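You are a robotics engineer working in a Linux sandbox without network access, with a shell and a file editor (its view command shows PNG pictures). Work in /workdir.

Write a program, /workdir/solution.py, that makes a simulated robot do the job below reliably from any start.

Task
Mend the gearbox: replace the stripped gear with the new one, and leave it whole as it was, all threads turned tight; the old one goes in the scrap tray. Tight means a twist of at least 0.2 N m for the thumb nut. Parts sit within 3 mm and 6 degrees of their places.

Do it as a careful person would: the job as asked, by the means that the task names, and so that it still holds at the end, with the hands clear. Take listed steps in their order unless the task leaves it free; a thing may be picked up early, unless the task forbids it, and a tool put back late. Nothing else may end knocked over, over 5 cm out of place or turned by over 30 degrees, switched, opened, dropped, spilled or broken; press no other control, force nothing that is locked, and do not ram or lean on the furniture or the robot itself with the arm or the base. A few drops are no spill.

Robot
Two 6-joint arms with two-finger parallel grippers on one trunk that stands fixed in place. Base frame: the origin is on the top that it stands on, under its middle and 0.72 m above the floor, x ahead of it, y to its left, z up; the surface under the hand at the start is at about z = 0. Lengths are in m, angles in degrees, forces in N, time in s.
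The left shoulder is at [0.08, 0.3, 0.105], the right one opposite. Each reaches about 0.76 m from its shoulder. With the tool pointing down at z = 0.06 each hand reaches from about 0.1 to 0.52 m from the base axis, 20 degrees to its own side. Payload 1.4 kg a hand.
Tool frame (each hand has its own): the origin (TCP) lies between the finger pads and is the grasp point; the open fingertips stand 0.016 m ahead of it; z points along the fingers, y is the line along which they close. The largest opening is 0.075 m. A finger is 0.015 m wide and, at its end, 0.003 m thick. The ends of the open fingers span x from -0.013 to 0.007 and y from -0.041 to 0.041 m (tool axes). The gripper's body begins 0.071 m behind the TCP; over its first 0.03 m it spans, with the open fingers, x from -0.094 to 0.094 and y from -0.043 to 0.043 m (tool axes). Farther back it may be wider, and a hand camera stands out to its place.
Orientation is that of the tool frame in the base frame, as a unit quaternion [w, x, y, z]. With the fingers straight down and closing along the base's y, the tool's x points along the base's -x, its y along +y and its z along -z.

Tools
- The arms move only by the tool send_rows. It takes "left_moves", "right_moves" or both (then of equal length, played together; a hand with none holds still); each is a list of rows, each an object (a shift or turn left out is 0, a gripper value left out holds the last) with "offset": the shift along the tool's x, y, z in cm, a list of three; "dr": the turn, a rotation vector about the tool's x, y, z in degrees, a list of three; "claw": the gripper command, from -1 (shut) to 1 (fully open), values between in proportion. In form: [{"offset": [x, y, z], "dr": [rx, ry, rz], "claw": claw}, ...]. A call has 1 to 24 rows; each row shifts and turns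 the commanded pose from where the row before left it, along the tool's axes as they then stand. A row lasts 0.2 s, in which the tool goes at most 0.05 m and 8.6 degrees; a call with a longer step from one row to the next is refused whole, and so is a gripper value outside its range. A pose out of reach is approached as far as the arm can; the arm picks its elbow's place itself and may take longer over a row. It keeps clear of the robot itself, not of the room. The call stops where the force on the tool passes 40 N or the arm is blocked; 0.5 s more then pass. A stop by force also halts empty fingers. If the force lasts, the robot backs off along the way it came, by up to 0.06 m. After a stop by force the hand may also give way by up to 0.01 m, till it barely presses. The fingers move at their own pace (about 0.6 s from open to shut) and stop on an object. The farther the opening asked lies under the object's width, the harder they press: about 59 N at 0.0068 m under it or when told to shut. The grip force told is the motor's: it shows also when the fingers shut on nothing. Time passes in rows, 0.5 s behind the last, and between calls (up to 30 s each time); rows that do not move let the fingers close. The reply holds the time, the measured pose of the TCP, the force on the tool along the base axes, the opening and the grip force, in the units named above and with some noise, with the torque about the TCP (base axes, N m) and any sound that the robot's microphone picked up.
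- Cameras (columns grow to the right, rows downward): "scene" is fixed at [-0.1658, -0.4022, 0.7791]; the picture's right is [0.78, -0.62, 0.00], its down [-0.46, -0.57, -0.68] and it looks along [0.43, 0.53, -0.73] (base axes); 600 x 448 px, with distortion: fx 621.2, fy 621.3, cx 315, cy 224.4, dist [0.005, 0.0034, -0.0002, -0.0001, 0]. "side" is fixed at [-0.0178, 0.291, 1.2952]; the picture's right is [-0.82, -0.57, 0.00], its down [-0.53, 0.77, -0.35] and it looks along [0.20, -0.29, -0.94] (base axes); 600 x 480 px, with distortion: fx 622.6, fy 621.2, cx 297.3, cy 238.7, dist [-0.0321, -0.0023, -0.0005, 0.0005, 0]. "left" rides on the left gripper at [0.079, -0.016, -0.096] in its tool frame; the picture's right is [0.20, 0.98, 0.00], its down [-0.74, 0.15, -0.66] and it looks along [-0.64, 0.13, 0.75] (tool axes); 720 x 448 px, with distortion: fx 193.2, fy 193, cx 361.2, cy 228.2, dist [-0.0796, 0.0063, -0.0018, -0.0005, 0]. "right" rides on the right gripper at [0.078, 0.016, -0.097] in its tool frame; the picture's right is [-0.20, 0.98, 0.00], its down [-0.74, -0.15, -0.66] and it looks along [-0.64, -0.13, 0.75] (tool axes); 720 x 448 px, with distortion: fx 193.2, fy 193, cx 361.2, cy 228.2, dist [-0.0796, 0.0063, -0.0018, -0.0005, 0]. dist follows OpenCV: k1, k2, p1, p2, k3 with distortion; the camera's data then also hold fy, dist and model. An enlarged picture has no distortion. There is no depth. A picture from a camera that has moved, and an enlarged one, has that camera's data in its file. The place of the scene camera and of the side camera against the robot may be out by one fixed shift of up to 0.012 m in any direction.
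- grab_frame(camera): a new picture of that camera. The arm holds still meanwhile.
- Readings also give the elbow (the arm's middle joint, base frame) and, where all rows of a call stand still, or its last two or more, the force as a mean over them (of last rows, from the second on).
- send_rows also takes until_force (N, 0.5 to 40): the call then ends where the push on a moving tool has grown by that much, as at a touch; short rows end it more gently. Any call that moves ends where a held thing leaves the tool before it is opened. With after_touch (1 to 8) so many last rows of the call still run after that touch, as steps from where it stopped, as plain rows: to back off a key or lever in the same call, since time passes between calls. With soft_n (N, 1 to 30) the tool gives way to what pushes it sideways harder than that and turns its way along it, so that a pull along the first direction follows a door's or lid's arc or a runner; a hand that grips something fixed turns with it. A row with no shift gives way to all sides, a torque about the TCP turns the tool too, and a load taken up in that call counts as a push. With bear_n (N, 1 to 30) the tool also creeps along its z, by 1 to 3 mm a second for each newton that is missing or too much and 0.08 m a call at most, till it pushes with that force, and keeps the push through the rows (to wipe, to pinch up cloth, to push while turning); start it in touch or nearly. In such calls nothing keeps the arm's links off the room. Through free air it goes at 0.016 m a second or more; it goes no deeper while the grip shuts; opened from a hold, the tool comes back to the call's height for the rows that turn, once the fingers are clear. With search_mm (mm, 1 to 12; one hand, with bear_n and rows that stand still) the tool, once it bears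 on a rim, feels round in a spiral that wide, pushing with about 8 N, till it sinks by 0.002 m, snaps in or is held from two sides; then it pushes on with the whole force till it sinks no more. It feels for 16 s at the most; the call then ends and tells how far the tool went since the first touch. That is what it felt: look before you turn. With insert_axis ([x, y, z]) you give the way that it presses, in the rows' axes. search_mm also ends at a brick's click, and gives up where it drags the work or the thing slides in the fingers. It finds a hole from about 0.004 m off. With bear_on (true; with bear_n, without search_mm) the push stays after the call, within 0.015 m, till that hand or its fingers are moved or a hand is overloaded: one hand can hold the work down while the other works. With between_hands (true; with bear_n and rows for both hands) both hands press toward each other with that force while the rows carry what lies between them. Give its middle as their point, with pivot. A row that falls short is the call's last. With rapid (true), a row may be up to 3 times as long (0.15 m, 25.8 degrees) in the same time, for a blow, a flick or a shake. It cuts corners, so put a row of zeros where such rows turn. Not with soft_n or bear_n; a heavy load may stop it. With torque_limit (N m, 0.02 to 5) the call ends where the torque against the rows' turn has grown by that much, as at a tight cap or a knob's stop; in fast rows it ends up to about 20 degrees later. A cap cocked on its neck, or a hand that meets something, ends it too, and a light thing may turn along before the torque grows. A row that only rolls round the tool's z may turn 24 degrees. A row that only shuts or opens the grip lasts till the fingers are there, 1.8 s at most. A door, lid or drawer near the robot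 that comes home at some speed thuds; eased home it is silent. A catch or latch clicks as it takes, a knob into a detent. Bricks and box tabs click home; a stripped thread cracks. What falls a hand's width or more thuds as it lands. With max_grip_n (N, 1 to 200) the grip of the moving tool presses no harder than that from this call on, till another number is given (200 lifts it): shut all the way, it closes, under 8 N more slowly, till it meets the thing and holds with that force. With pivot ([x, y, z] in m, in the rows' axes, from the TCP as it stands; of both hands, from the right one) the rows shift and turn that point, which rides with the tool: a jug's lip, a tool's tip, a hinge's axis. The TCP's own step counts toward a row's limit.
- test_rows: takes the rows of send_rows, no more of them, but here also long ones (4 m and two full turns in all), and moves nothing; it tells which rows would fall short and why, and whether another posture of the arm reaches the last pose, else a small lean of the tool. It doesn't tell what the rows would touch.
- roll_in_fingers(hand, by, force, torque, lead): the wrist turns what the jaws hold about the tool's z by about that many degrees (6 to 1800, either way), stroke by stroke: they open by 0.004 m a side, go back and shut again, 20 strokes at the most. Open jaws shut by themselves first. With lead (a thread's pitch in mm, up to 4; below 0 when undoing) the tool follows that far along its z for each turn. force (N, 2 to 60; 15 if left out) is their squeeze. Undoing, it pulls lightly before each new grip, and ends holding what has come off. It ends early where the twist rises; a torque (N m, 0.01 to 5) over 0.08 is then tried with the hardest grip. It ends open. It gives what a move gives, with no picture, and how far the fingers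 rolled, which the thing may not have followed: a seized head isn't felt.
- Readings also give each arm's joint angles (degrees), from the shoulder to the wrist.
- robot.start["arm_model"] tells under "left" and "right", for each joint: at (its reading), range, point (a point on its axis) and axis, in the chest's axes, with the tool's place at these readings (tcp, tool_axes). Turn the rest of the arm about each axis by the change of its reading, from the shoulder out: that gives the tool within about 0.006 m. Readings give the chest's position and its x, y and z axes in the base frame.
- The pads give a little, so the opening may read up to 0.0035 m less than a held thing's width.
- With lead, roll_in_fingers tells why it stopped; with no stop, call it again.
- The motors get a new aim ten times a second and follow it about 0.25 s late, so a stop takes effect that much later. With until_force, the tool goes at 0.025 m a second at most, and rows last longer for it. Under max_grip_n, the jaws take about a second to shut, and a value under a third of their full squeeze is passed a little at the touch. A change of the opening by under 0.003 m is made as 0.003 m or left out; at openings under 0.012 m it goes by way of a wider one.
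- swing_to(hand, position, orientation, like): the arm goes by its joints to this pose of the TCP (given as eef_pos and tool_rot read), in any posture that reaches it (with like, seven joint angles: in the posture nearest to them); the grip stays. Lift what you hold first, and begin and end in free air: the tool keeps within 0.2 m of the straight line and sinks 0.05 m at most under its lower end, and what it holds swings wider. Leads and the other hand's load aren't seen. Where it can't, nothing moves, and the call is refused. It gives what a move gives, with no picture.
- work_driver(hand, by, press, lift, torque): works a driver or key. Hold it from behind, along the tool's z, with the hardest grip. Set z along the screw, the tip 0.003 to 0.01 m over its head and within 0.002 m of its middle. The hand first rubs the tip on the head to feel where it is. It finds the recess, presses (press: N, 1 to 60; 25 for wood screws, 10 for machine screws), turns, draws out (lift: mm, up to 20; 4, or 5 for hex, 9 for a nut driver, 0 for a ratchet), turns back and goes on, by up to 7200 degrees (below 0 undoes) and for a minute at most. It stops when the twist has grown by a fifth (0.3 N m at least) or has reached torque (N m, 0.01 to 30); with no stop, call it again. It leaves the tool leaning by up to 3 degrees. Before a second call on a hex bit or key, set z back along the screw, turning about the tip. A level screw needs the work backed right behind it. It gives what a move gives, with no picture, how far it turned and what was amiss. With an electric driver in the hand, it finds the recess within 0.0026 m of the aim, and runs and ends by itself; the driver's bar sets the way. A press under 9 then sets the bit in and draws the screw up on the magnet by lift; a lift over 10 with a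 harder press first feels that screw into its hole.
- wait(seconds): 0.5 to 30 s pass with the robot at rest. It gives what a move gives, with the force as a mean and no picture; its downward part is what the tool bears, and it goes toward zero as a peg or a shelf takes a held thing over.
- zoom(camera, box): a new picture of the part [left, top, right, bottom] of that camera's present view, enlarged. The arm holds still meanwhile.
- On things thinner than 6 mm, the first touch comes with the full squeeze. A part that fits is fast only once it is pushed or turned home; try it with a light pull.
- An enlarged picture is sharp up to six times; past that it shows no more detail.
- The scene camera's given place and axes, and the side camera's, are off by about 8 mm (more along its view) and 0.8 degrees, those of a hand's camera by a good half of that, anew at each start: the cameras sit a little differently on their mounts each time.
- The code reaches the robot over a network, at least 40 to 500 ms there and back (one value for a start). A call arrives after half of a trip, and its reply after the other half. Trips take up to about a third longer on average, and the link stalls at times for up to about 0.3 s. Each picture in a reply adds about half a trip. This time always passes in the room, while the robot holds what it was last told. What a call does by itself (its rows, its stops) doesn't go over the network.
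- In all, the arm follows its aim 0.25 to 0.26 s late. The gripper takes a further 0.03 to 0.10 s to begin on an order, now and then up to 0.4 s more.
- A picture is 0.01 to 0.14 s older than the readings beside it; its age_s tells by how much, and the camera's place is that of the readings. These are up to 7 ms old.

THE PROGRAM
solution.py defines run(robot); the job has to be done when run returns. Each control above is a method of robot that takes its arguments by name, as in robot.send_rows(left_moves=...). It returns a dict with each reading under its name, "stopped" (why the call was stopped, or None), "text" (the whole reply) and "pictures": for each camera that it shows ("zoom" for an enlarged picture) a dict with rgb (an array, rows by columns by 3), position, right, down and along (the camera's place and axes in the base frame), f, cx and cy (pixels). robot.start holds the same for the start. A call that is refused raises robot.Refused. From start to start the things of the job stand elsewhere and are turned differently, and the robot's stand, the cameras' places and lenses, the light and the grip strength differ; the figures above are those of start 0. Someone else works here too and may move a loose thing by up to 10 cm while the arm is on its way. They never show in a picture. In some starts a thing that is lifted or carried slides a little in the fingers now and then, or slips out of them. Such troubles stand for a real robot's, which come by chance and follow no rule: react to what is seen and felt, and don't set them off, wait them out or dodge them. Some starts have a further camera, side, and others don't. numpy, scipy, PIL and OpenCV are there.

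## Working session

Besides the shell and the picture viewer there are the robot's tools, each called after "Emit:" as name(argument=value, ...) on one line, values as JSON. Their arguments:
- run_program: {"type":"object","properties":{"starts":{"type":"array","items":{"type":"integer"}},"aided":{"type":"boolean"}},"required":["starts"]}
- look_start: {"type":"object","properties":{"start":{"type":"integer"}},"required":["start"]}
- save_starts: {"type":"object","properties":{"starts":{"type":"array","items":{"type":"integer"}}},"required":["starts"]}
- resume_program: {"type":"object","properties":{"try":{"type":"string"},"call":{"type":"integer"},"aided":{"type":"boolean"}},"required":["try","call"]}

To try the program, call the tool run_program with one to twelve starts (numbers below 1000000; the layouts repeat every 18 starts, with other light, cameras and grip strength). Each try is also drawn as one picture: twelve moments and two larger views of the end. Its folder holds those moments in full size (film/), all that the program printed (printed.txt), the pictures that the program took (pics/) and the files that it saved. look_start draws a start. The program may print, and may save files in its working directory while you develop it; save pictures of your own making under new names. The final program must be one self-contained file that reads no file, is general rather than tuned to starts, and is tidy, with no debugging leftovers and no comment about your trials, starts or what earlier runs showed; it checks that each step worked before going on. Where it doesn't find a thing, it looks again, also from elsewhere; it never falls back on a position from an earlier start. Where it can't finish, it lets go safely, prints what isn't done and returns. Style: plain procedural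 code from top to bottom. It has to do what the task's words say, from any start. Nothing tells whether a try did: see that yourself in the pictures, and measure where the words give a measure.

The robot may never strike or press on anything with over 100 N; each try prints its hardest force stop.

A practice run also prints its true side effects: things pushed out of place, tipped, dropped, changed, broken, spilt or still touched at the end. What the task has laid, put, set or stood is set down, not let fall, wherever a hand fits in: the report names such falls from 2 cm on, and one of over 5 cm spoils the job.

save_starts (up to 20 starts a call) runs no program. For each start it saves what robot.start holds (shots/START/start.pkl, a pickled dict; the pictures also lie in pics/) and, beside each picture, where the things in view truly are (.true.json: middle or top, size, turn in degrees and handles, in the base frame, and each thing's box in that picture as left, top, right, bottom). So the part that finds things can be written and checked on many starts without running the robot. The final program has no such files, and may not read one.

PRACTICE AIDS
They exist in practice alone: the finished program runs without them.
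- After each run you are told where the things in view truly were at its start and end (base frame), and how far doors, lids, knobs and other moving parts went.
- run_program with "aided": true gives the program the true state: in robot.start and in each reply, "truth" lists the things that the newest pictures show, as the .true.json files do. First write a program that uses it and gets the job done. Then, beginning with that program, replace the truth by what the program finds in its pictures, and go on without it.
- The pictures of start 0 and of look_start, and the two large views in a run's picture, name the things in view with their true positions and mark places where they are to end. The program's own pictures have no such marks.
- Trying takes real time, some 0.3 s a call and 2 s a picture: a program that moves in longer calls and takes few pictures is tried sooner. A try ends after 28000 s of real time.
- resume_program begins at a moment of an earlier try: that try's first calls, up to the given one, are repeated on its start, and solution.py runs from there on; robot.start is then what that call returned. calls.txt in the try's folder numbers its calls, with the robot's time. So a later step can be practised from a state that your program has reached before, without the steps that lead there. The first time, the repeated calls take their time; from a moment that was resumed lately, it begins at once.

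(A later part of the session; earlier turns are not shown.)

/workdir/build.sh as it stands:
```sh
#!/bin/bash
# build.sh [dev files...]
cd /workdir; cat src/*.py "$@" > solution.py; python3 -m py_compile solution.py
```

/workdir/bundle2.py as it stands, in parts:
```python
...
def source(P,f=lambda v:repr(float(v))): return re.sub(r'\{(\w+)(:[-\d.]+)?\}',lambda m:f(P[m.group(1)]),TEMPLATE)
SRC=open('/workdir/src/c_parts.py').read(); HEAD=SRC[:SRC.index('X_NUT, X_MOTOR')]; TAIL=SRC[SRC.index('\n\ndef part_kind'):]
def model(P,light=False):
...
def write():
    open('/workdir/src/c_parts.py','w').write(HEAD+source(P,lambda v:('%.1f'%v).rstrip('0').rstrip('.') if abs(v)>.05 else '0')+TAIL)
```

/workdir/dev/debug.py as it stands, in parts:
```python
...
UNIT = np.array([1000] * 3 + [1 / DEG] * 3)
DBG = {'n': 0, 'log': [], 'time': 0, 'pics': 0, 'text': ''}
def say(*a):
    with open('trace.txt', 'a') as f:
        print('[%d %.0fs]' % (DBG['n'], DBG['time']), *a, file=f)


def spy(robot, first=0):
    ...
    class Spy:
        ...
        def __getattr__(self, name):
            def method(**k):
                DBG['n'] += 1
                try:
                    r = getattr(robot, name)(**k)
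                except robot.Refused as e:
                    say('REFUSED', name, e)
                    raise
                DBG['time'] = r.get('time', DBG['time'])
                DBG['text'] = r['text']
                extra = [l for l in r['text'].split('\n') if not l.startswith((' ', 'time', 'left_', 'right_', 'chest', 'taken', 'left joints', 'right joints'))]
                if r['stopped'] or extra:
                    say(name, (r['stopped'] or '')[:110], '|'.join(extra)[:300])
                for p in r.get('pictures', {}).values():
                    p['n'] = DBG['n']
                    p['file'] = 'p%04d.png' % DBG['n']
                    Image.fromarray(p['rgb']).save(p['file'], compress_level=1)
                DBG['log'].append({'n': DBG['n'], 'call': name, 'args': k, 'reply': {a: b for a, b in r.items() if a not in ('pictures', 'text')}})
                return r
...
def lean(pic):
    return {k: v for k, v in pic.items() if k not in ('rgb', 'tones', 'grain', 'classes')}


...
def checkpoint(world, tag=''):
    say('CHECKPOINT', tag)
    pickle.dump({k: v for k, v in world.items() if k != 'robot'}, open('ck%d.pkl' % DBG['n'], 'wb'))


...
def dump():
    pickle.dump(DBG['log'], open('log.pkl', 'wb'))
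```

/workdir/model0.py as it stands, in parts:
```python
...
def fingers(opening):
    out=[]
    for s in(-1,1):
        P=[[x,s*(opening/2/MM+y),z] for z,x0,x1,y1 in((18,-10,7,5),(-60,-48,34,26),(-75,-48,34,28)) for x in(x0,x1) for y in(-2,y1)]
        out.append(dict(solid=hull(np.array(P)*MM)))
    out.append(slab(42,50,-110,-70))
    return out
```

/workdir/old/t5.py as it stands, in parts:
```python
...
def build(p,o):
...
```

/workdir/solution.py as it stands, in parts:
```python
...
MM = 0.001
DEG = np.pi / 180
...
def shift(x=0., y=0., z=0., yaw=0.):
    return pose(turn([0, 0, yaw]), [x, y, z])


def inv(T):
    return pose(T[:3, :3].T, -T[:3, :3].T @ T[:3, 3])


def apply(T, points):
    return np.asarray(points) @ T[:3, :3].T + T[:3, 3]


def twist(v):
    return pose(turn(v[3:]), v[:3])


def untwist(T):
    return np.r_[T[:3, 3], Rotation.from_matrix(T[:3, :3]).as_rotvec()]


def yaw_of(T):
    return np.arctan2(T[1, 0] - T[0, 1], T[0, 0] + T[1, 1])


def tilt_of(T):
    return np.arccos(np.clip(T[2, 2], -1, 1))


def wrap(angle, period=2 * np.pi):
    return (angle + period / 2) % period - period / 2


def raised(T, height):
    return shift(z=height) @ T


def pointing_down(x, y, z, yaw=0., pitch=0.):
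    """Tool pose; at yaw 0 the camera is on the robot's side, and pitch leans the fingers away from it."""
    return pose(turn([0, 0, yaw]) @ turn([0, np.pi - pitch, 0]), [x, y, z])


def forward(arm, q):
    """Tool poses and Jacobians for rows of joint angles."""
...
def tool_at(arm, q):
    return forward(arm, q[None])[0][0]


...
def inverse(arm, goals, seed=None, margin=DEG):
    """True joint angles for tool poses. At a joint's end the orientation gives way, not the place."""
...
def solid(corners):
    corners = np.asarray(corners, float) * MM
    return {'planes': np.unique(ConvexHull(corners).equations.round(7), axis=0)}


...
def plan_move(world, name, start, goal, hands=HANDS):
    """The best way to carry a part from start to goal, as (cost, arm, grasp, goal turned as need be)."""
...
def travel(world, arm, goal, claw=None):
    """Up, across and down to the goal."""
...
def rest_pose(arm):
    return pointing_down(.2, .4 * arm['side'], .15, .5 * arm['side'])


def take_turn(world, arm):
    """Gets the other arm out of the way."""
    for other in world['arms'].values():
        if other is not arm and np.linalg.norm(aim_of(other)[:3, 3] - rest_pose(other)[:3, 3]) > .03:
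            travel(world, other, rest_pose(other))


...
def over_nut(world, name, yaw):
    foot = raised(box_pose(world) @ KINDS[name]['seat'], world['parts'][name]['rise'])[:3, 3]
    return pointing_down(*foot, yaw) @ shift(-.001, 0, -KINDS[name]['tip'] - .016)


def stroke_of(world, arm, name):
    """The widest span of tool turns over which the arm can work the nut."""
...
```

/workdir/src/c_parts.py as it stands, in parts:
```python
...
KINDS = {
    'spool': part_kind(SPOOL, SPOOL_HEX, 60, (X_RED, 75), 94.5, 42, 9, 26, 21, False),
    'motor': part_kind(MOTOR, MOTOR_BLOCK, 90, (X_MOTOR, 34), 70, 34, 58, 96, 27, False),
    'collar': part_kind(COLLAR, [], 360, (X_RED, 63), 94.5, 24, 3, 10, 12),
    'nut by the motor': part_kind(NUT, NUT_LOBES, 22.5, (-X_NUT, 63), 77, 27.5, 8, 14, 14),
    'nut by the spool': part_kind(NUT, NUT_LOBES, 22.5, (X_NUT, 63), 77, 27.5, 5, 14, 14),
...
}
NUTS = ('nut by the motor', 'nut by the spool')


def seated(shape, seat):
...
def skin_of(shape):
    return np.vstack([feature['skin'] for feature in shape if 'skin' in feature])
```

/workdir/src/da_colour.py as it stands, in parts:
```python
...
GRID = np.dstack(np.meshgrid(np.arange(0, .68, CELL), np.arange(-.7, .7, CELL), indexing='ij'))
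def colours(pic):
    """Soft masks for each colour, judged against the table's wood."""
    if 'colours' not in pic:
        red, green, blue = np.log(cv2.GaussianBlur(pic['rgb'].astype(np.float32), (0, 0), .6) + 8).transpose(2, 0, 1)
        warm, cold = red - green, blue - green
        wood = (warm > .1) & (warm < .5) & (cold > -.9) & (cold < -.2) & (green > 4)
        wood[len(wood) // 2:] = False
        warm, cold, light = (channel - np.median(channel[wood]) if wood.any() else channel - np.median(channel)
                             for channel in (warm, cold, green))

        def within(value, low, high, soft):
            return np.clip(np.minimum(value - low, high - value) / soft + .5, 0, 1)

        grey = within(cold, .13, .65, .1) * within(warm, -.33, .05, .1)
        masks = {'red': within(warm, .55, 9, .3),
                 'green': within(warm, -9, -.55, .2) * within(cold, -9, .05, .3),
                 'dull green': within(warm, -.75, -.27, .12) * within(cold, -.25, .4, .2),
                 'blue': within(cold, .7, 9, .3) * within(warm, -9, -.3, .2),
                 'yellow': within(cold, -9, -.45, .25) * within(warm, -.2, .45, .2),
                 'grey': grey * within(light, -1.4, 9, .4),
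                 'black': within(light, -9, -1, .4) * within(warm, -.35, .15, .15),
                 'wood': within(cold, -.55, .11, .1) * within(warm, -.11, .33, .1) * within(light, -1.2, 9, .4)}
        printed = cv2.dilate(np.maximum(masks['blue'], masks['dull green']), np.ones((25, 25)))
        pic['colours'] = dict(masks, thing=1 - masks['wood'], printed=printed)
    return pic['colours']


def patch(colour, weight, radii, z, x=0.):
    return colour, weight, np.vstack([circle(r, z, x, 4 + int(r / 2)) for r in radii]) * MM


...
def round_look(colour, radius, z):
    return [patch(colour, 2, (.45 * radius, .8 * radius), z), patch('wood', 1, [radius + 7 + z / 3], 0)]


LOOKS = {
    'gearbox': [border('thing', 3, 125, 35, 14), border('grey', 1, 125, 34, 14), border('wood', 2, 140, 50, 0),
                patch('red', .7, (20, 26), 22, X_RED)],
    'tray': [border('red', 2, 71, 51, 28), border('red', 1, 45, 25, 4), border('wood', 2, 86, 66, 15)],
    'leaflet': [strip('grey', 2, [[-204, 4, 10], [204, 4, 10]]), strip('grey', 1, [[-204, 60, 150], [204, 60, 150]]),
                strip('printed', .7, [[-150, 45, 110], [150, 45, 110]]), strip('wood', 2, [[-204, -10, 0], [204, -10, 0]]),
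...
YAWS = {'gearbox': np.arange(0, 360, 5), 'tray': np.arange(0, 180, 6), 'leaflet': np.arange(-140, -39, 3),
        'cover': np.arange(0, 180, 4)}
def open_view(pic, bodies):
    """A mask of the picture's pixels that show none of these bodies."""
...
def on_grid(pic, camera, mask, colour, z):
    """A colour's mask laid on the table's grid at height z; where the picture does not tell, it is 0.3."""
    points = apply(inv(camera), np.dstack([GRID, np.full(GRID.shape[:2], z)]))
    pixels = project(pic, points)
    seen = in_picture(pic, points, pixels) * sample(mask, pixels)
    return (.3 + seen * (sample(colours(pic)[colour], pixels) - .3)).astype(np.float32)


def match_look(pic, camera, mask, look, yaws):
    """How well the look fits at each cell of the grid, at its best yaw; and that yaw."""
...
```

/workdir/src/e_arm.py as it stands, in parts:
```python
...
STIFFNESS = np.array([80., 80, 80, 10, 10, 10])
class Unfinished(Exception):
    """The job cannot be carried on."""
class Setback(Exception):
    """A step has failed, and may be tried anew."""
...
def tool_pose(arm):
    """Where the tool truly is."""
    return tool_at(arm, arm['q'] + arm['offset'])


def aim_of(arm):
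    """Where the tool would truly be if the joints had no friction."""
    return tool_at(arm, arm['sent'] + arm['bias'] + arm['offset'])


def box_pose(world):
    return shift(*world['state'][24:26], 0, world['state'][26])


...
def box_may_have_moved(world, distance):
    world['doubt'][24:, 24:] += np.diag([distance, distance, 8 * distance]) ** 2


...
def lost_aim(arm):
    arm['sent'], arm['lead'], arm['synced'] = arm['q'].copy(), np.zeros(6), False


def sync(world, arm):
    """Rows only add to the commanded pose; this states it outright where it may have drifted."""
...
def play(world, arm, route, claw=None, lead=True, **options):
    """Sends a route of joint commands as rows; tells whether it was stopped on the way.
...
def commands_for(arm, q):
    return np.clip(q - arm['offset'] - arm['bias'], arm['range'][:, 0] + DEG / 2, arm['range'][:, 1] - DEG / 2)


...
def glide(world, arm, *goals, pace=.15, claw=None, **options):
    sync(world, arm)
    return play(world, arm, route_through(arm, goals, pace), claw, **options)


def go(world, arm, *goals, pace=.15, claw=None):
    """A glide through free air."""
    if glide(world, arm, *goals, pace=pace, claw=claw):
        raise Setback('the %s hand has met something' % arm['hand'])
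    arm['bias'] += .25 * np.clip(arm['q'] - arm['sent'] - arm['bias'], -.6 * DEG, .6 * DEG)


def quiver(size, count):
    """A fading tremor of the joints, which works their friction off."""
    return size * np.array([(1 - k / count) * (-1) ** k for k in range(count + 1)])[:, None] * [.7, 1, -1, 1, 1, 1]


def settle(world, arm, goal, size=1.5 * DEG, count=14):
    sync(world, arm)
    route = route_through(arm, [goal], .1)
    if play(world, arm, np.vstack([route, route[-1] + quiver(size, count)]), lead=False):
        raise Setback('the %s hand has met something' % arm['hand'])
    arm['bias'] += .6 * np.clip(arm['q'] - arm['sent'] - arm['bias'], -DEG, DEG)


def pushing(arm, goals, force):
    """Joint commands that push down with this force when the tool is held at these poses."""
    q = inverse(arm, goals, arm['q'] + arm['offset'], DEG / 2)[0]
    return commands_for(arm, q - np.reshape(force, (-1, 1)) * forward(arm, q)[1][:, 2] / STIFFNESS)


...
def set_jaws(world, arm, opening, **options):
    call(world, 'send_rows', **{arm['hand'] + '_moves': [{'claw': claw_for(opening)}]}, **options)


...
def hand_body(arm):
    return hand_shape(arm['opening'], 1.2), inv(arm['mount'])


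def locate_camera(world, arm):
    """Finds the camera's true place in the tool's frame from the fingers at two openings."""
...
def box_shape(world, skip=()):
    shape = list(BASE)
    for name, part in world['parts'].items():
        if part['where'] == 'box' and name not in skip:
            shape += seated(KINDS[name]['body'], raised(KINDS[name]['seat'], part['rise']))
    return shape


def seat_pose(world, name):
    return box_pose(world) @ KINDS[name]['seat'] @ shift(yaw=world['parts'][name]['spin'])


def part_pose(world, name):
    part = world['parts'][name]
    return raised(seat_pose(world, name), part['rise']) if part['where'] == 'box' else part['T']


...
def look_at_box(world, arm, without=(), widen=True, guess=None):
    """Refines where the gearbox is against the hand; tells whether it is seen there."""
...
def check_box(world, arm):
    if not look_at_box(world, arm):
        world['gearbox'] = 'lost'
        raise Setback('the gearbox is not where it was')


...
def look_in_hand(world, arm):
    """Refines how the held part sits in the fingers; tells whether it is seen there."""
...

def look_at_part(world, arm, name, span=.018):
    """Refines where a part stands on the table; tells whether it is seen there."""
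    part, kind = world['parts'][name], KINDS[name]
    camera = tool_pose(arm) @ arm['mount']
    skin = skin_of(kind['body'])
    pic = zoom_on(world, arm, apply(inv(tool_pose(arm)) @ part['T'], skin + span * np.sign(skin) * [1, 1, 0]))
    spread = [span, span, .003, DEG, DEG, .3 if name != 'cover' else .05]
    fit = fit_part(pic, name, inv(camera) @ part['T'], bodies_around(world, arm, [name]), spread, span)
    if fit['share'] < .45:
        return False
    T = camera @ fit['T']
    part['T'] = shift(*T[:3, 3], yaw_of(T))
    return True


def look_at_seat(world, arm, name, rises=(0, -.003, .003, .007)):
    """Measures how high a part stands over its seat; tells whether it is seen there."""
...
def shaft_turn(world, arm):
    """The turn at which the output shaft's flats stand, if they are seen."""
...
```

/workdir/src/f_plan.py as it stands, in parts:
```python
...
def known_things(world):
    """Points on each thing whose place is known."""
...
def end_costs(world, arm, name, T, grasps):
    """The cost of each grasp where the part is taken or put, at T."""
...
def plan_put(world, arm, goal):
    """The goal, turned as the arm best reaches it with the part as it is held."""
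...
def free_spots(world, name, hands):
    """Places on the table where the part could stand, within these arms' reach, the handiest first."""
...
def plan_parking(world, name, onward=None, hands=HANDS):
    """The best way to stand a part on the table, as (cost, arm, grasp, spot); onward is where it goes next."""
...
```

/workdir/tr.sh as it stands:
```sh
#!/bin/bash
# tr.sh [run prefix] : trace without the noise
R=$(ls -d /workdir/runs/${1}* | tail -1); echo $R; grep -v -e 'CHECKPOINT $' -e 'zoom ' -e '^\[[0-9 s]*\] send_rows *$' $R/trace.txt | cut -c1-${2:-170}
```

View /workdir/v/m.png

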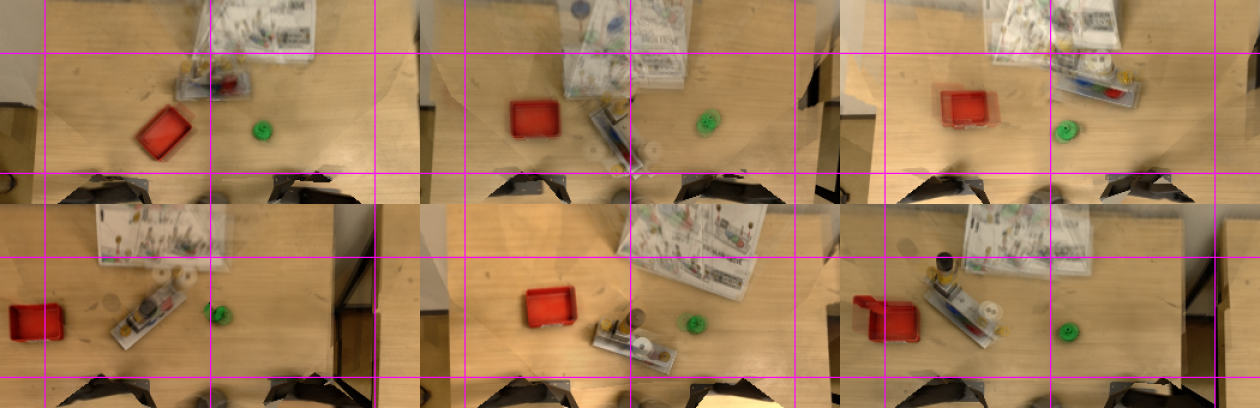

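```bash
cd /workdir; python3 - <<'E'
s=open('src/da_colour.py').read()
s=s.replace("dict(masks, thing=1 - masks['wood'], printed=printed)","dict(masks, thing=1 - masks['wood'], printed=printed,\n                              table=masks['wood'] * within(light, -.5, 9, .15))")
open('src/da_colour.py','w').write(s)
E
cat > src/fa_find.py <<'E'


# ---------------------------------------------------------------- searching the table

def take_view(world, arm):
    pic = world['robot'].grab_frame(camera=arm['hand'])['pictures'][arm['hand']]
    hiding = [hand_body(arm)]
    if arm['holds']:
        hiding.append((KINDS[arm['holds']]['body'], inv(arm['mount']) @ world['parts'][arm['holds']]['in hand']))
    return {'pic': pic, 'arm': arm, 'q': arm['q'].copy(), 'hiding': hiding}


def view_pose(view):
    return tool_at(view['arm'], view['q'] + view['arm']['offset']) @ view['arm']['mount']


def look_of(world, name):
    look = list(LOOKS[name])
    for other, part in world['parts'].items():
        if name == 'gearbox' and part['where'] == 'box':
            look += [(colour, .5, points + KINDS[other]['seat'][:3, 3]) for colour, _, points in LOOKS[other][:2]
                     if colour in ('yellow', 'blue') or other == 'spool' and colour == 'grey']
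    return look


def search(world, views, name, least):
    """Where a thing may stand, judged by its colours in these views; the likeliest first."""
    things = known_things(world)
    in_gearbox = [other for other in things if other in KINDS and world['parts'][other]['where'] == 'box']
    skip = [name, 'tray'] + (in_gearbox if name == 'gearbox' else [])
    others = [solid(np.vstack([points, points * [1, 1, 0]]) / MM) for other, points in things.items()
              if other not in skip and other not in in_gearbox]
    others += [solid(things[other] / MM) for other in in_gearbox if other not in skip]
    found = []
    for view in views:
        camera = view_pose(view)
        mask = open_view(view['pic'], view['hiding'] + [(others, inv(camera))])
        scores, yaws = match_look(view['pic'], camera, mask, look_of(world, name), DEG * np.array(YAWS.get(name, [0])))
        for _ in range(3):
            cell = np.unravel_index(scores.argmax(), scores.shape)
            say('  search', name, 'p%d' % view['pic'].get('n', 0), '%.2f' % scores[cell], GRID[cell] * 1000, round(yaws[cell] / DEG)) if scores[cell] > least or _ == 0 else 0
            if scores[cell] > least:
                distance = np.linalg.norm(GRID[cell] - camera[:2, 3])
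                found.append((scores[cell] - .2 * distance, shift(*GRID[cell], 0, yaws[cell])))
            scores[np.linalg.norm(GRID - GRID[cell], axis=2) < .04] = 0
    return [T for _, T in sorted(found, key=lambda item: -item[0])]


def viewing_pose(arm, point, swivel=0., height=.19):
    """A pose high over the table from which the hand camera sees the point beside the fingers."""
    away = point[:2] - arm['point'][0, :2]
    distance = np.linalg.norm(away)
    reach = np.clip(distance + .02, .17, .27)
    pitch = np.clip(np.arctan2(distance - reach + .08, .29) - 13 * DEG, 0, 35 * DEG)
    place = arm['point'][0, :2] + away * reach / distance
    return pointing_down(*place, height, np.arctan2(away[1], away[0]) + swivel, pitch)


def survey_poses(arm):
    side = arm['side']
    return [pointing_down(.24, .38 * side, .2, .35 * side, .05), pointing_down(.22, .15 * side, .2, -.2 * side),
            pointing_down(.24, .27 * side, .2, -side)]


def nearest_arms(world, point):
    return sorted(world['arms'].values(), key=lambda arm: np.linalg.norm(point[:2] - arm['point'][0, :2]))


def look_around(world, point):
    """Takes each arm in turn to ever new places that show the point, and then the whole table."""
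    arms = [arm for arm in world['arms'].values() if arm['holds']] or nearest_arms(world, point)
    tour = [(arm, viewing_pose(arm, point, swivel * DEG)) for arm in arms for swivel in (0, 50, -50)]
    for arm, T in tour + [(arm, T) for arm in arms for T in survey_poses(arm)]:
        take_turn(world, arm)
        travel(world, arm, T, None if arm['holds'] else .03, .18)
        yield arm


def spot_box(world, arm, view):
    """Tells whether the gearbox is made out in a view that the arm has just taken."""
    for guess in search(world, [view], 'gearbox', .47)[:2]:
        if look_at_box(world, arm, guess=guess):
            world['gearbox'] = 'found'
            return True
    return False


def find_box(world):
    box_may_have_moved(world, .03)
    for arm in look_around(world, box_pose(world)[:3, 3]):
        if spot_box(world, arm, take_view(world, arm)):
            return
    raise Unfinished('the gearbox is not to be found')


def find_tray(world):
    for arm in look_around(world, box_pose(world)[:3, 3] if world['tray'] is None else world['tray'][:3, 3]):
        for world['tray'] in search(world, [take_view(world, arm)], 'tray', .7):
            return
    raise Unfinished('the scrap tray is not to be found')


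def find_part(world, name):
    """Looks for a part on its pin, if it was last near it, and on the table."""
    part, kind = world['parts'][name], KINDS[name]
    last = part['T']
    over_pin = np.linalg.norm((inv(seat_pose(world, name)) @ last)[:2, 3]) < .02
    for arm in look_around(world, last[:3, 3]):
        part['rise'] = 0.
        if over_pin and look_at_seat(world, arm, name, np.arange(0, kind['entry'] - kind['seat'][2, 3], .004)):
            part['where'] = 'box'
            return
        places = search(world, [take_view(world, arm)], name, .6)
        for T in sorted(places, key=lambda T: np.linalg.norm(T[:2, 3] - last[:2, 3]) > .16):
            for flip in (0, np.pi) if name == 'cover' else (yaw_of(last),):
                part['T'] = T @ shift(yaw=flip)
                if look_at_part(world, arm, name, least=.55):
                    part['where'] = 'table'
                    return
    raise Unfinished('the %s is not to be found standing' % name)


def survey(world):
    """Locates the cameras, the gearbox, the tray, the new gear, the leaflet and the free part of the table."""
    arms, views = list(world['arms'].values()), []
    for arm in arms:
        start = aim_of(arm)
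        go(world, arm, pointing_down(start[0, 3] - .01, start[1, 3], .175, 0, .2), survey_poses(arm)[0])
        locate_camera(world, arm)
    for arm in arms:
        for T in survey_poses(arm) + [None]:
            go(world, arm, rest_pose(arm) if T is None else T)
            views += [] if T is None else [take_view(world, arm)]
    for T in search(world, views, 'gearbox', .47)[:1]:
        world['state'][24:] = *T[:2, 3], yaw_of(T)
    for arm in nearest_arms(world, box_pose(world)[:3, 3]):
        take_turn(world, arm)
        for swivel in (0, 35 * DEG, -35 * DEG):
            go(world, arm, viewing_pose(arm, box_pose(world)[:3, 3], swivel))
            views.append(take_view(world, arm))
            if not (swivel and world['gearbox'] == 'found' and look_at_box(world, arm)):
                spot_box(world, arm, views[-1])
    if world['gearbox'] == 'lost':
        find_box(world)
    world['leaflet'] = next(iter(search(world, views, 'leaflet', .6)), None)
    world['tray'] = next(iter(search(world, views, 'tray', .7)), None)
    if world['tray'] is None:
        find_tray(world)
    for T in search(world, views, 'new gear', .7)[:1]:
        world['parts']['new gear'].update(where='table', T=T)
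    table = [on_grid(view['pic'], view_pose(view), open_view(view['pic'], view['hiding']), 'table', 0) for view in views]
    free = cv2.medianBlur((np.max(table, axis=0) > .6).astype(np.uint8), 5)
    world['free'] = (free > 0) & (np.abs(GRID[..., 1]) < .52) & (GRID[..., 0] > .05)
E
cat > src/g_work.py <<'E'


# ---------------------------------------------------------------- taking a part and setting it down

PITCH = .001
THREAD = .006


def sight(world, arm, name):
    part = world['parts'][name]
    if part['where'] == 'box':
        check_box(world, arm)
    elif not look_at_part(world, arm, name):
        part['where'] = 'lost'
        raise Setback('the %s is not where it was' % name)


def over_box(world):
    """The tool height at which the fingers pass over all that is on the gearbox."""
    return skin_of(box_shape(world))[:, 2].max() + .03


def reach_for(world, arm, name, grasp):
    """Brings the open fingers round the part."""
    part, kind = world['parts'][name], KINDS[name]
    planned = yaw_of(part_pose(world, name))

    def target(height):
        T = part_pose(world, name)
        return raised(T if name == 'cover' else shift(*T[:3, 3], planned), height) @ grasp

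    above = kind['height'] - kind['tip'] + .015
    take_turn(world, arm)
    travel(world, arm, target(above), kind['width'] + .018, over_box(world) * (part['where'] == 'box'), halt=True)
    for height, tolerance in ((above, .003), (0, .0015)):
        if height == 0:
            go(world, arm, target(0), pace=.05)
        for _ in range(4):
            sight(world, arm, name)
            miss = np.linalg.norm(target(height)[:3, 3] - tool_pose(arm)[:3, 3])
            say('reach', name, height, untwist(inv(target(height)) @ tool_pose(arm)) * UNIT)
            if miss > tolerance:
                go(world, arm, target(height), pace=.08 if height else .05)
            if miss < 2 * tolerance:
                break


def grip(world, arm, name):
    """Shuts the fingers on the part."""
    set_jaws(world, arm, 0)
    if abs(arm['opening'] + .001 - KINDS[name]['width']) > .003:
        say('grip', arm['opening'])
        set_jaws(world, arm, KINDS[name]['width'] + .016)
        world['parts'][name].update(T=part_pose(world, name), where='lost')
        raise Setback('the fingers have not closed on the %s' % name)


def now_held(world, arm, name):
    part = world['parts'][name]
    part['in hand'] = inv(tool_pose(arm)) @ part_pose(world, name)
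    part['where'], arm['holds'] = 'hand', name


def check_hand(world, arm):
    if not look_in_hand(world, arm):
        raise Setback('the %s is not seen in the fingers' % arm['holds'])


def swing_round(world, arm, name, start, end, climb=0., force=0., step=7 * DEG, **options):
    """Turns the tool about the nut's axis."""
    sync(world, arm)
    shares = np.linspace(0, 1, 2 + int(abs(end - start) / step))
    goals = [raised(over_nut(world, name, start + (end - start) * share), climb * share) for share in shares]
    q = inverse(arm, goals, margin=DEG / 2)[0]
    return play(world, arm, commands_for(arm, q - force * forward(arm, q)[1][:, 2] / STIFFNESS), **options)


def tool_yaw(arm):
    away = tool_pose(arm)[:2, 3] - arm['point'][0, :2]
    bearing = np.arctan2(away[1], away[0])
    return bearing + wrap(yaw_of(tool_pose(arm) @ inv(pointing_down(0, 0, 0))) - bearing)


def reach_for_nut(world, arm, name, yaw):
    reach_for(world, arm, name, inv(part_pose(world, name)) @ over_nut(world, name, yaw))


def regrip_nut(world, arm, name, yaw):
    """Opens, swings round to yaw and takes the nut anew."""
    set_jaws(world, arm, .038)
    swing_round(world, arm, name, tool_yaw(arm), yaw, step=21 * DEG, rapid=True)
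    box_may_have_moved(world, .001)
    if not look_at_seat(world, arm, name):
        check_box(world, arm)
    say('regrip', untwist(inv(over_nut(world, name, yaw)) @ tool_pose(arm)) * UNIT)
    if np.linalg.norm(over_nut(world, name, yaw)[:3, 3] - tool_pose(arm)[:3, 3]) > .0015:
        go(world, arm, over_nut(world, name, yaw), pace=.05)
    grip(world, arm, name)


def unscrew(world, arm, name):
    """Turns the nut up its thread, and ends holding it free."""
    part = world['parts'][name]
    low, high = stroke_of(world, arm, name)
    say('stroke', low / DEG, high / DEG)
    reach_for_nut(world, arm, name, low)
    climb = PITCH * (high - low) / (2 * np.pi)
    for _ in range(int(2 * THREAD / climb)):
        regrip_nut(world, arm, name, low)
        swing_round(world, arm, name, low, high, climb)
        part['rise'] = min(THREAD, part['rise'] + climb)
        if part['rise'] > THREAD - .001:
            before = tool_pose(arm)
            now_held(world, arm, name)
            glide(world, arm, raised(aim_of(arm), .005), pace=.03)
            say('pull', (tool_pose(arm)[2, 3] - before[2, 3]) * 1000, arm['force'])
            if tool_pose(arm)[2, 3] - before[2, 3] > .003:
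                return
            part['where'], arm['holds'] = 'box', None
            glide(world, arm, over_nut(world, name, high), pace=.03)
    raise Setback('the %s does not come off' % name)


def take(world, arm, name, grasp):
    """Grips the part and lifts it clear."""
    part, kind = world['parts'][name], KINDS[name]
    from_box = part['where'] == 'box'
    if from_box and name in NUTS:
        unscrew(world, arm, name)
    else:
        reach_for(world, arm, name, grasp)
        grip(world, arm, name)
        now_held(world, arm, name)
    wanted = kind['entry'] + .008 if from_box else .02
    for _ in range(4):
        short = wanted - (tool_pose(arm) @ part['in hand'])[2, 3]
        if short < .005:
            break
        glide(world, arm, raised(aim_of(arm), min(short, .035) + .002), pace=.04)
        say('lifted', short * 1000, (wanted - (tool_pose(arm) @ part['in hand'])[2, 3]) * 1000, arm['force'], arm['opening'])
    box_may_have_moved(world, .001 * from_box)
    check_hand(world, arm)
    if from_box and kind['detail'] and not kind['free']:
        part['spin'] += yaw_of(inv(seat_pose(world, name)) @ tool_pose(arm) @ part['in hand'])


def carry_to(world, arm, goal, height):
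    """Carries the held part to this height over goal; gives goal, turned as it suits the arm."""
    goal = plan_put(world, arm, goal)
    travel(world, arm, raised(goal, height) @ inv(world['parts'][arm['holds']]['in hand']))
    return goal


def set_down(world, arm, goal):
    """Lowers the held part until it stands, and lets go of it."""
    name = arm['holds']
    part, kind = world['parts'][name], KINDS[name]
    goal = carry_to(world, arm, goal, .018)
    look_in_hand(world, arm)
    T = goal @ inv(part['in hand'])
    go(world, arm, raised(T, .008), pace=.05)
    for depth in (.003, .007, .011, .015):
        glide(world, arm, raised(T, -depth), pace=.025)
        say('down', depth, (tool_pose(arm)[2, 3] - T[2, 3]) * 1000, arm['force'])
        if tool_pose(arm)[2, 3] - (T[2, 3] - depth) > .0035:
            break
    T = tool_pose(arm)
    stands = T @ part['in hand']
    if stands[2, 3] > goal[2, 3] + .008:
        world['free'] &= np.linalg.norm(GRID - goal[:2, 3], axis=2) > .04
        raise Setback('something is under the %s' % name)
    glide(world, arm, T, pace=.05)
    part['where'], part['T'], arm['holds'] = 'table', shift(*stands[:3, 3], yaw_of(stands)), None
    set_jaws(world, arm, kind['width'] + .018)
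    go(world, arm, raised(T, kind['height'] - kind['tip'] + .018), pace=.08)
    sight(world, arm, name)


def put_in_tray(world, arm):
    carry_to(world, arm, world['tray'], .05)
    seen = search(world, [take_view(world, arm)], 'tray', .55)
    if seen and np.linalg.norm(seen[0][:2, 3] - world['tray'][:2, 3]) < .025:
        world['tray'] = seen[0]
        return set_down(world, arm, raised(world['tray'], .004))
    find_tray(world)
    raise Setback('the tray is not where it was')
E
cat > src/h_fit.py <<'E'


# ---------------------------------------------------------------- fitting a part into the gearbox

def over_seat(world, arm, spin, height):
    """The tool pose that holds the part this high over its seat, turned by spin."""
    name = arm['holds']
    return seat_pose(world, name) @ shift(z=height, yaw=spin) @ inv(world['parts'][name]['in hand'])


def off_seat(world, arm):
    """The held part's pose against its seat."""
    name = arm['holds']
    return inv(seat_pose(world, name)) @ tool_pose(arm) @ world['parts'][name]['in hand']


def line_up(world, arm, spin, height):
    """Holds the part squarely over its seat. The cover hides the gearbox, which is first seen from beside it."""
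    cover = arm['holds'] == 'cover'
    if cover:
        T = over_seat(world, arm, spin, height + .006)
        aside = box_pose(world)[:3, 1] * np.sign(box_pose(world)[:2, 1] @ (arm['point'][0, :2] - T[:2, 3]))
        travel(world, arm, shift(*.04 * aside) @ T)
        check_box(world, arm)
    travel(world, arm, over_seat(world, arm, spin, height + .003))
    check_hand(world, arm)
    for attempt in range(6):
        look_at_box(world, arm, widen=False) if cover else check_box(world, arm)
        miss = untwist(shift(yaw=-spin) @ off_seat(world, arm))
        say('line up', arm['holds'], miss * UNIT)
        if np.linalg.norm(miss[:2]) < .0008 and np.linalg.norm(miss[3:]) < (.5 if cover else 1.2) * DEG or attempt == 5:
            return
        settle(world, arm, over_seat(world, arm, spin, height))


def bear_down(world, arm, spins, force, tremor=0.):
    """Pushes the held part down where it is, while turning it through these spins."""
    sync(world, arm)
    height = off_seat(world, arm)[2, 3]
    route = pushing(arm, [over_seat(world, arm, spin, height) for spin in spins], force)
    if tremor:
        route = route + quiver(tremor, len(route) - 1)
    play(world, arm, route, lead=not tremor)
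    say('bear', np.max(force), untwist(off_seat(world, arm)) * UNIT, arm['force'])


def lower_to(world, arm, spin, end):
    """Lowers the held part step by step; gives the height over its seat at which it stopped."""
    for _ in range(12):
        aim = max(end, off_seat(world, arm)[2, 3] - .01)
        glide(world, arm, over_seat(world, arm, spin, aim), pace=.02)
        height = off_seat(world, arm)[2, 3]
        say('lower', aim * 1000, untwist(shift(yaw=-spin) @ off_seat(world, arm)) * UNIT, arm['force'])
        if aim == end or height - aim > .004:
            break
    return height


def feel_for_mesh(world, arm, spin, swing):
    """Lifts the part off what it rests on, sets it down turned by swing and turns it back under a light push."""
    height = off_seat(world, arm)[2, 3]
    glide(world, arm, over_seat(world, arm, spin, height + .003), over_seat(world, arm, spin + swing, height + .003),
          over_seat(world, arm, spin + swing, height - .004), pace=.025)
    bear_down(world, arm, spin + swing * np.linspace(1, 0, 10), 4., .3 * DEG)


def slide_on(world, arm, spin, end=0.):
    """Brings the held part over its pin or into its hole, and down to the height end."""
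    name = arm['holds']
    entry = KINDS[name]['entry'] - KINDS[name]['seat'][2, 3]
    near = end + (.004 if name in SNAPPING else .002)
    for _ in range(4):
        line_up(world, arm, spin, entry + .005)
        height = lower_to(world, arm, spin, end - .003)
        for swing in np.array([8, -16, 23, -11, 15, -8]) * DEG:
            if height < near or height > entry - .002:
                break
            if name == 'cover' or height < near + .002:
                bear_down(world, arm, [spin] * 10, 6., .5 * DEG)
            else:
                feel_for_mesh(world, arm, spin, swing)
            height = lower_to(world, arm, spin, end - .003)
        if height < near:
            return
        glide(world, arm, over_seat(world, arm, spin, entry + .006), pace=.03)
    raise Setback('the %s does not go on' % name)


def press_home(world, arm, spin):
    """Pushes ever harder till the part snaps in; tells whether that was heard."""
    world['heard'], force = '', 2
    while force < 30 and 'snap' not in world['heard']:
        bear_down(world, arm, [spin] * 6, np.linspace(force, force + 4, 6))
        force += 4
    bear_down(world, arm, [spin] * 4, np.linspace(force, 2, 4))
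    return 'snap' in world['heard']


def let_go(world, arm, rise=0.):
    name = arm['holds']
    glide(world, arm, tool_pose(arm), pace=.05)
    world['parts'][name].update(where='box', rise=rise)
    arm['holds'] = None
    set_jaws(world, arm, KINDS[name]['width'] + .012)


def check_seat(world, arm, name):
    """Draws the open fingers off the part, and marks it as home if it is seen down on its seat."""
    part, kind = world['parts'][name], KINDS[name]
    set_jaws(world, arm, kind['width'] + .016)
    go(world, arm, raised(aim_of(arm), kind['height'] - kind['tip'] + .014), pace=.06)
    box_may_have_moved(world, .001)
    if not look_at_seat(world, arm, name):
        part.update(T=part_pose(world, name), where='lost')
        raise Setback('the %s is not seen on its seat' % name)
    part['home'] = part['rise'] < .0018
    part['rise'] *= not part['home']


def screw_down(world, arm, name):
    """Runs the nut down its thread in long strokes, then tightens it in short ones that feel the twist."""
    part = world['parts'][name]
    low, high = stroke_of(world, arm, name)
    say('stroke', low / DEG, high / DEG)
    idle, twists, yaw = [.07], [], low
    for _ in range(60 + int(50 / (high - low))):
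        if yaw - low < 16 * DEG:
            regrip_nut(world, arm, name, high)
            yaw, box_yaw = high, world['state'][26]
        free = 2 * np.pi * (part['rise'] - .0006) / PITCH
        snug = bool(twists) and max(twists[-2:]) > .1
        step = min(yaw - low, max(free, 3 * DEG if snug else 14 * DEG))
        sink = PITCH * step / (2 * np.pi)
        stopped = False
        if step > 15 * DEG:
            swing_round(world, arm, name, yaw, yaw - DEG, force=3.)
            stopped = swing_round(world, arm, name, yaw - DEG, yaw - step, -sink, 3., torque_limit=.3)
            idle += [] if stopped else [arm['torque'][2]]
        else:
            swing_round(world, arm, name, yaw, yaw - step, -sink, 3.)
            twists.append(arm['torque'][2] - np.median(idle))
        say('turned', step / DEG, (tool_yaw(arm) - yaw + step) / DEG, arm['torque'][2], stopped, twists[-1:])
        part['rise'] -= sink
        yaw = low if stopped else yaw - step
        if snug and step < 4 * DEG:
            box_may_have_moved(world, .002)
            dragged = not look_at_box(world, arm) or abs(wrap(world['state'][26] - box_yaw)) > 2.5 * DEG
            if np.mean(twists[-2:]) > (.26 if dragged else .38) or len(twists) > 7 and np.median(twists[-8:]) > .28:
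                glide(world, arm, tool_pose(arm))
                return
            if dragged:
                break
    raise Setback('the %s is not tight' % name)


def put_in_box(world, arm):
    name = arm['holds']
    if name in NUTS:
        start = over_nut(world, name, stroke_of(world, arm, name)[1])
        slide_on(world, arm, yaw_of(inv(seat_pose(world, name)) @ start @ world['parts'][name]['in hand']), THREAD)
        let_go(world, arm, THREAD - .0005)
        screw_down(world, arm, name)
        return check_seat(world, arm, name)
    spin = yaw_of(inv(seat_pose(world, name)) @ plan_put(world, arm, seat_pose(world, name)))
    slide_on(world, arm, spin)
    if name in SNAPPING:
        if not press_home(world, arm, spin):
            check_box(world, arm)
            check_hand(world, arm)
            if off_seat(world, arm)[2, 3] > .001:
                raise Setback('the %s does not snap in' % name)
    else:
        bear_down(world, arm, [spin] * 8, 5., .3 * DEG)
    world['parts'][name]['spin'] += spin
    let_go(world, arm)
    check_seat(world, arm, name)


def read_shaft(world, arm):
    """Sets the spool's turn to that of the output shaft's flats."""
    part = world['parts']['spool']
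    take_turn(world, arm)
    away = seat_pose(world, 'spool')[:2, 3] - arm['point'][0, :2]
    for swivel in (0, .6, -.6):
        T = pointing_down(*seat_pose(world, 'spool')[:2, 3], over_box(world), np.arctan2(away[1], away[0]) + swivel)
        travel(world, arm, T, .06)
        check_box(world, arm)
        flats = shaft_turn(world, arm)
        say('shaft', flats, part['spin'])
        if flats is not None:
            part['spin'] += wrap(flats - part['spin'], 60 * DEG)
            return
E
cat > src/j_main.py <<'E'


# ---------------------------------------------------------------- the job

STRIP = ('spool', 'motor', 'collar') + NUTS + ('cover', 'spacer', 'blue gear')
BUILD = ('new gear', 'blue gear', 'spacer', 'cover') + NUTS + ('collar', 'motor', 'spool')
STEPS = [(name, 'table') for name in STRIP] + [('stripped gear', 'tray')] + [(name, 'box') for name in BUILD]


def has_arrived(world, name, place):
    part = world['parts'][name]
    if place == 'box':
        return part['home']
    if place == 'tray' and part['where'] == 'table':
        return (np.abs(apply(inv(world['tray']), part['T'][:3, 3])[:2]) < [.045, .025]).all()
    return part['where'] == 'table'


def park(world, name, onward=None):
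    cost, arm, grasp, spot = plan_parking(world, name, onward)
    if cost > 2 * HOPELESS:
        raise Unfinished('no hand can take the %s to a free place' % name)
    say('PARK', name, arm['hand'], cost, spot[:2, 3] * 1000, tilt_of(grasp @ inv(pointing_down(0, 0, 0))) / DEG)
    take(world, arm, name, grasp)
    set_down(world, arm, spot)


def advance(world, name, place):
    """One move of a part toward its place; where no arm can do it alone, it goes by way of the table."""
    part = world['parts'][name]
    if place == 'table':
        return park(world, name)
    goal = seat_pose(world, name) if place == 'box' else raised(world['tray'], .004)
    cost, arm, grasp = plan_move(world, name, part_pose(world, name), goal)
    say('MOVE', name, place, arm['hand'], cost, tilt_of(grasp @ inv(pointing_down(0, 0, 0))) / DEG)
    if cost > HOPELESS or cost > 22 and name not in NUTS and plan_parking(world, name, goal)[0] < cost:
        return park(world, name, goal)
    if name in NUTS and part['where'] == 'box':
        reach_for_nut(world, arm, name, stroke_of(world, arm, name)[1])
        screw_down(world, arm, name)
        return check_seat(world, arm, name)
    if name == 'spool':
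        read_shaft(world, arm)
    take(world, arm, name, grasp)
    put_in_box(world, arm) if place == 'box' else put_in_tray(world, arm)


def back_off(world):
    """Lifts each hand straight up, an empty one with its fingers open."""
    for arm in world['arms'].values():
        T = tool_pose(arm)
        if T[2, 3] < .16:
            if not arm['holds']:
                set_jaws(world, arm, min(.075, arm['opening'] + .012))
            height = np.clip(T[2, 3] + .05, 0, .16)
            lost_aim(arm)
            glide(world, arm, raised(T, height - T[2, 3]), pace=.05)


def empty_hands(world):
    """Stands whatever a hand holds on a free place of the table."""
    for arm in world['arms'].values():
        name = arm['holds']
        if name:
            part = world['parts'][name]
            part['T'] = tool_pose(arm) @ part['in hand']
            spots = [(cost + end_costs(world, arm, name, plan_put(world, arm, T), [inv(part['in hand'])])[0], T)
                     for cost, T in free_spots(world, name, [arm['hand']])]
            if not spots:
                raise Unfinished('there is no free place for the %s' % name)
            set_down(world, arm, min(spots, key=lambda spot: spot[0])[1])


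def bring(world, name, place):
    """Works on one part until it is in its place, taking stock after each setback."""
    trouble = None
    for _ in range(10):
        try:
            if trouble:
                back_off(world)
            if world['gearbox'] == 'lost':
                find_box(world)
            empty_hands(world)
            if world['parts'][name]['where'] == 'lost':
                find_part(world, name)
            if has_arrived(world, name, place):
                return
            advance(world, name, place)
            trouble = None
        except Setback as setback:
            trouble = setback
            say('SETBACK', setback)
    raise Unfinished(trouble or 'the %s does not stay in its place' % name)


def keep_room_for_cover(world):
    bare = dict(world, parts={name: part for name, part in world['parts'].items() if name not in STRIP[:5]})
    world['kept for cover'] = plan_parking(bare, 'cover')[3]


def withdraw(world):
    """Leaves both hands empty, open and clear of the work."""
    for action in (back_off, empty_hands):
        try:
            action(world)
        except (Setback, Unfinished) as trouble:
            print('While letting go:', trouble)
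    for arm in world['arms'].values():
        try:
            travel(world, arm, rest_pose(arm), None if arm['holds'] else .075, .17)
        except Setback as trouble:
            print('While withdrawing:', trouble)


def run(robot):
    world = new_world(robot)
    steps = list(STEPS)
    try:
        survey(world)
        if world['parts']['new gear']['where'] == 'lost':
            find_part(world, 'new gear')
        keep_room_for_cover(world)
        while steps:
            bring(world, *steps[0])
            if steps.pop(0)[0] == 'cover':
                world['kept for cover'] = None
        print('The gearbox is mended, and the stripped gear lies in the scrap tray.')
    except (Setback, Unfinished, robot.Refused) as trouble:
        print('Stopped: %s. Not done: %s.' % (trouble, ', '.join('%s to the %s' % step for step in steps)))
    withdraw(world)
E
python3 - <<'E'
s=open('/workdir/src/c_parts.py').read()
s=s.replace("""NUTS = ('nut by the motor', 'nut by the spool')
""","""NUTS = ('nut by the motor', 'nut by the spool')
SNAPPING = ('motor', 'spool')
""")
open('/workdir/src/c_parts.py','w').write(s)
s=open('/workdir/src/e_arm.py').read()
s=s.replace("def look_at_part(world, arm, name, span=.018):","def look_at_part(world, arm, name, span=.018, least=.45):")
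s=s.replace("""    if fit['share'] < .45:
        return False
    T = camera""","""    if fit['share'] < least:
        return False
    T = camera""")
open('/workdir/src/e_arm.py','w').write(s)
E
cat > dev/full.py <<'E'


_bring, _run, _new_world = bring, run, new_world


def bring(world, name, place):
    say('=====', name, place)
    checkpoint(world, '%s %s' % (name, place)); dump()
    _bring(world, name, place)


def new_world(robot):
    DBG['world'] = _new_world(robot)
    return DBG['world']


def print(*a):
    say('PRINT', *a)


def run(robot):
    try:
        _run(spy(robot))
    except Exception:
        import traceback; say(traceback.format_exc())
    finally:
        dump()
E
cat > dev/surv.py <<'E'


STEPS = []
E
./build.sh dev/debug.py dev/full.py dev/surv.py; python3 -m pyflakes solution.py 2>/dev/null | head
```

```text
(no output)
```

```bash
cd /workdir; df -h . | tail -1; du -sh runs; ls runs/024_start4/pics | head -4; ls runs/024_start4 | head -5; du -sh runs/024_start4/pics runs/013_start4/pics runs/013_start4/log.pkl; ls runs/025_start36/pics | head -8
python3 - <<'E'
s=open('/workdir/src/da_colour.py').read()
s=s.replace("""        pic['colours'] = dict(masks, thing=1 - masks['wood'], printed=printed,
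""","""        pic['colours'] = dict(masks, thing=1 - masks['wood'], printed=printed, ground=masks['wood'] + masks['red'],
""").replace("patch('wood', 1, [radius + 7 + z / 3], 0)","patch('ground', 1, [radius + 7 + z / 3], 0)")
open('/workdir/src/da_colour.py','w').write(s)
s=open('/workdir/dev/full.py').read()
s=s.replace("; dump()\n    _bring","\n    _bring")
open('/workdir/dev/full.py','w').write(s)
s=open('/workdir/dev/debug.py').read()
s=s.replace("'grain', 'classes')","'grain', 'colours')")
open('/workdir/dev/debug.py','w').write(s)
E
./build.sh dev/debug.py dev/full.py dev/surv.py
```

```text
/dev/vda        252G  2.4G   79G   3% /
907M	runs
941_zoom.json
941_zoom.png
944_zoom.json
944_zoom.png
calls.txt
ck878.pkl
ck900.pkl
film
film.png
6.3M	runs/024_start4/pics
26M	runs/013_start4/pics
1.5M	runs/013_start4/log.pkl
000_left.json
000_left.png
000_right.json
000_right.png
000_scene.json
000_scene.png
000_side.json
000_side.png
```

Emit:
run_program(starts=[44])

```text
start 44: the program crashed; ended at 4 s after 4 calls; force stops 0; side effects: none; picture: runs/026_start44/film.png
truly, at the start (base frame, m): gearbox base middle [0.362, 0.04, 0.038], turned -134.0 degrees; output gear middle [0.32, -0.003, 0.054], turned -134.0 degrees; spacer middle [0.379, 0.057, 0.019], turned -134.0 degrees; gear middle [0.188, -0.177, 0.016], turned -138.0 degrees; blue gear middle [0.379, 0.057, 0.04], turned -134.0 degrees; pillar middle [0.44, 0.12, 0.035], turned -134.0 degrees; pillar middle [0.284, -0.041, 0.035], turned -134.0 degrees; gearbox cover middle [0.362, 0.04, 0.063], turned -134.0 degrees; shaft collar middle [0.32, -0.003, 0.068], turned -134.0 degrees; thumb nut middle [0.44, 0.12, 0.07], turned -134.0 degrees; thumb nut middle [0.284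, -0.041, 0.07], turned -134.0 degrees; winch motor middle [0.409, 0.088, 0.082], turned -134.0 degrees; spool middle [0.32, -0.003, 0.088], turned -134.0 degrees; stripped gear middle [0.35, 0.027, 0.03], turned -134.0 degrees; scrap tray top [0.249, 0.306, 0.004], turned 4.0 degrees; scrap tray middle [0.249, 0.306, 0.015], turned 4.0 degrees
truly, at the end (base frame, m): gearbox base middle [0.362, 0.04, 0.038], turned -134.0 degrees; output gear middle [0.32, -0.003, 0.054], turned -134.0 degrees; spacer middle [0.379, 0.057, 0.019], turned -134.0 degrees; gear middle [0.188, -0.177, 0.016], turned -138.0 degrees; blue gear middle [0.379, 0.057, 0.04], turned -134.0 degrees; pillar middle [0.44, 0.12, 0.035], turned -134.0 degrees; pillar middle [0.284, -0.041, 0.035], turned -134.0 degrees; gearbox cover middle [0.362, 0.04, 0.063], turned -134.0 degrees; shaft collar middle [0.32, -0.003, 0.068], turned -134.0 degrees; thumb nut middle [0.44, 0.12, 0.07], turned -134.0 degrees; thumb nut middle [0.284, -0.041, 0.07], turned -134.0 degrees; winch motor middle [0.409, 0.088, 0.082], turned -134.0 degrees; spool middle [0.32, -0.003, 0.088], turned -134.0 degrees; stripped gear middle [0.35, 0.027, 0.03], turned -134.0 degrees; scrap tray top [0.249, 0.306, 0.004], turned 4.0 degrees; scrap tray middle [0.249, 0.306, 0.015], turned 4.0 degrees
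Traceback (most recent call last):
  File "solution.py", line 1984, in run
    _run(spy(robot))
    ~~~~^^^^^^^^^^^^
  File "solution.py", line 1856, in run
    survey(world)
    ~~~~~~^^^^^^^
  File "solution.py", line 1335, in survey
    locate_camera(world, arm)
    ~~~~~~~~~~~~~^^^^^^^^^^^^
  File "solution.py", line 841, in locate_camera
    pic = zoom_on(world, arm, edges_of(shape, None)[0])
  File "solution.py", line 823, in zoom_on
    pic = world['robot'].zoom(camera=arm['hand'], box=box)['pictures']['zoom']
          ~~~~~~~~~~~~~~~~~~~^^^^^^^^^^^^^^^^^^^^^^^^^^^^^
  File "solution.py", line 1902, in method
    say(name, (r['stopped'] or '')[:110], '|'.join(extra)[:300])
    ~~~^^^^^^^^^^^^^^^^^^^^^^^^^^^^^^^^^^^^^^^^^^^^^^^^^^^^^^^^^
  File "solution.py", line 1880, in say
    print('[%d %.0fs]' % (DBG['n'], DBG['time']), *a, file=f)
    ~~~~~^^^^^^^^^^^^^^^^^^^^^^^^^^^^^^^^^^^^^^^^^^^^^^^^^^^^
TypeError: print() got an unexpected keyword argument 'file'

During handling of the above exception, another exception occurred:

Traceback (most recent call last):
  File "solution.py", line 1986, in run
    import traceback; say(traceback.format_exc())
                      ~~~^^^^^^^^^^^^^^^^^^^^^^^^
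  File "solution.py", line 1880, in say
    print('[%d %.0fs]' % (DBG['n'], DBG['time']), *a, file=f)
    ~~~~~^^^^^^^^^^^^^^^^^^^^^^^^^^^^^^^^^^^^^^^^^^^^^^^^^^^^
TypeError: print() got an unexpected keyword argument 'file'
```

```bash
cd /workdir; ./tr.sh 026 | grep -v grab_frame | tail -70 | cut -c1-140
```

```text
/workdir/runs/026_start44
```

```bash
cd /workdir; python3 - <<'E'
s=open('/workdir/dev/full.py').read()
s=s.replace("""def print(*a):
    say('PRINT', *a)


""","")
open('/workdir/dev/full.py','w').write(s)
s=open('/workdir/dev/debug.py').read()
s=s.replace("if r['stopped'] or extra:","if r['stopped'] or any(extra) and name not in ('zoom', 'grab_frame'):")
open('/workdir/dev/debug.py','w').write(s)
E
./build.sh dev/debug.py dev/full.py dev/surv.py
```

```text
(no output)
```

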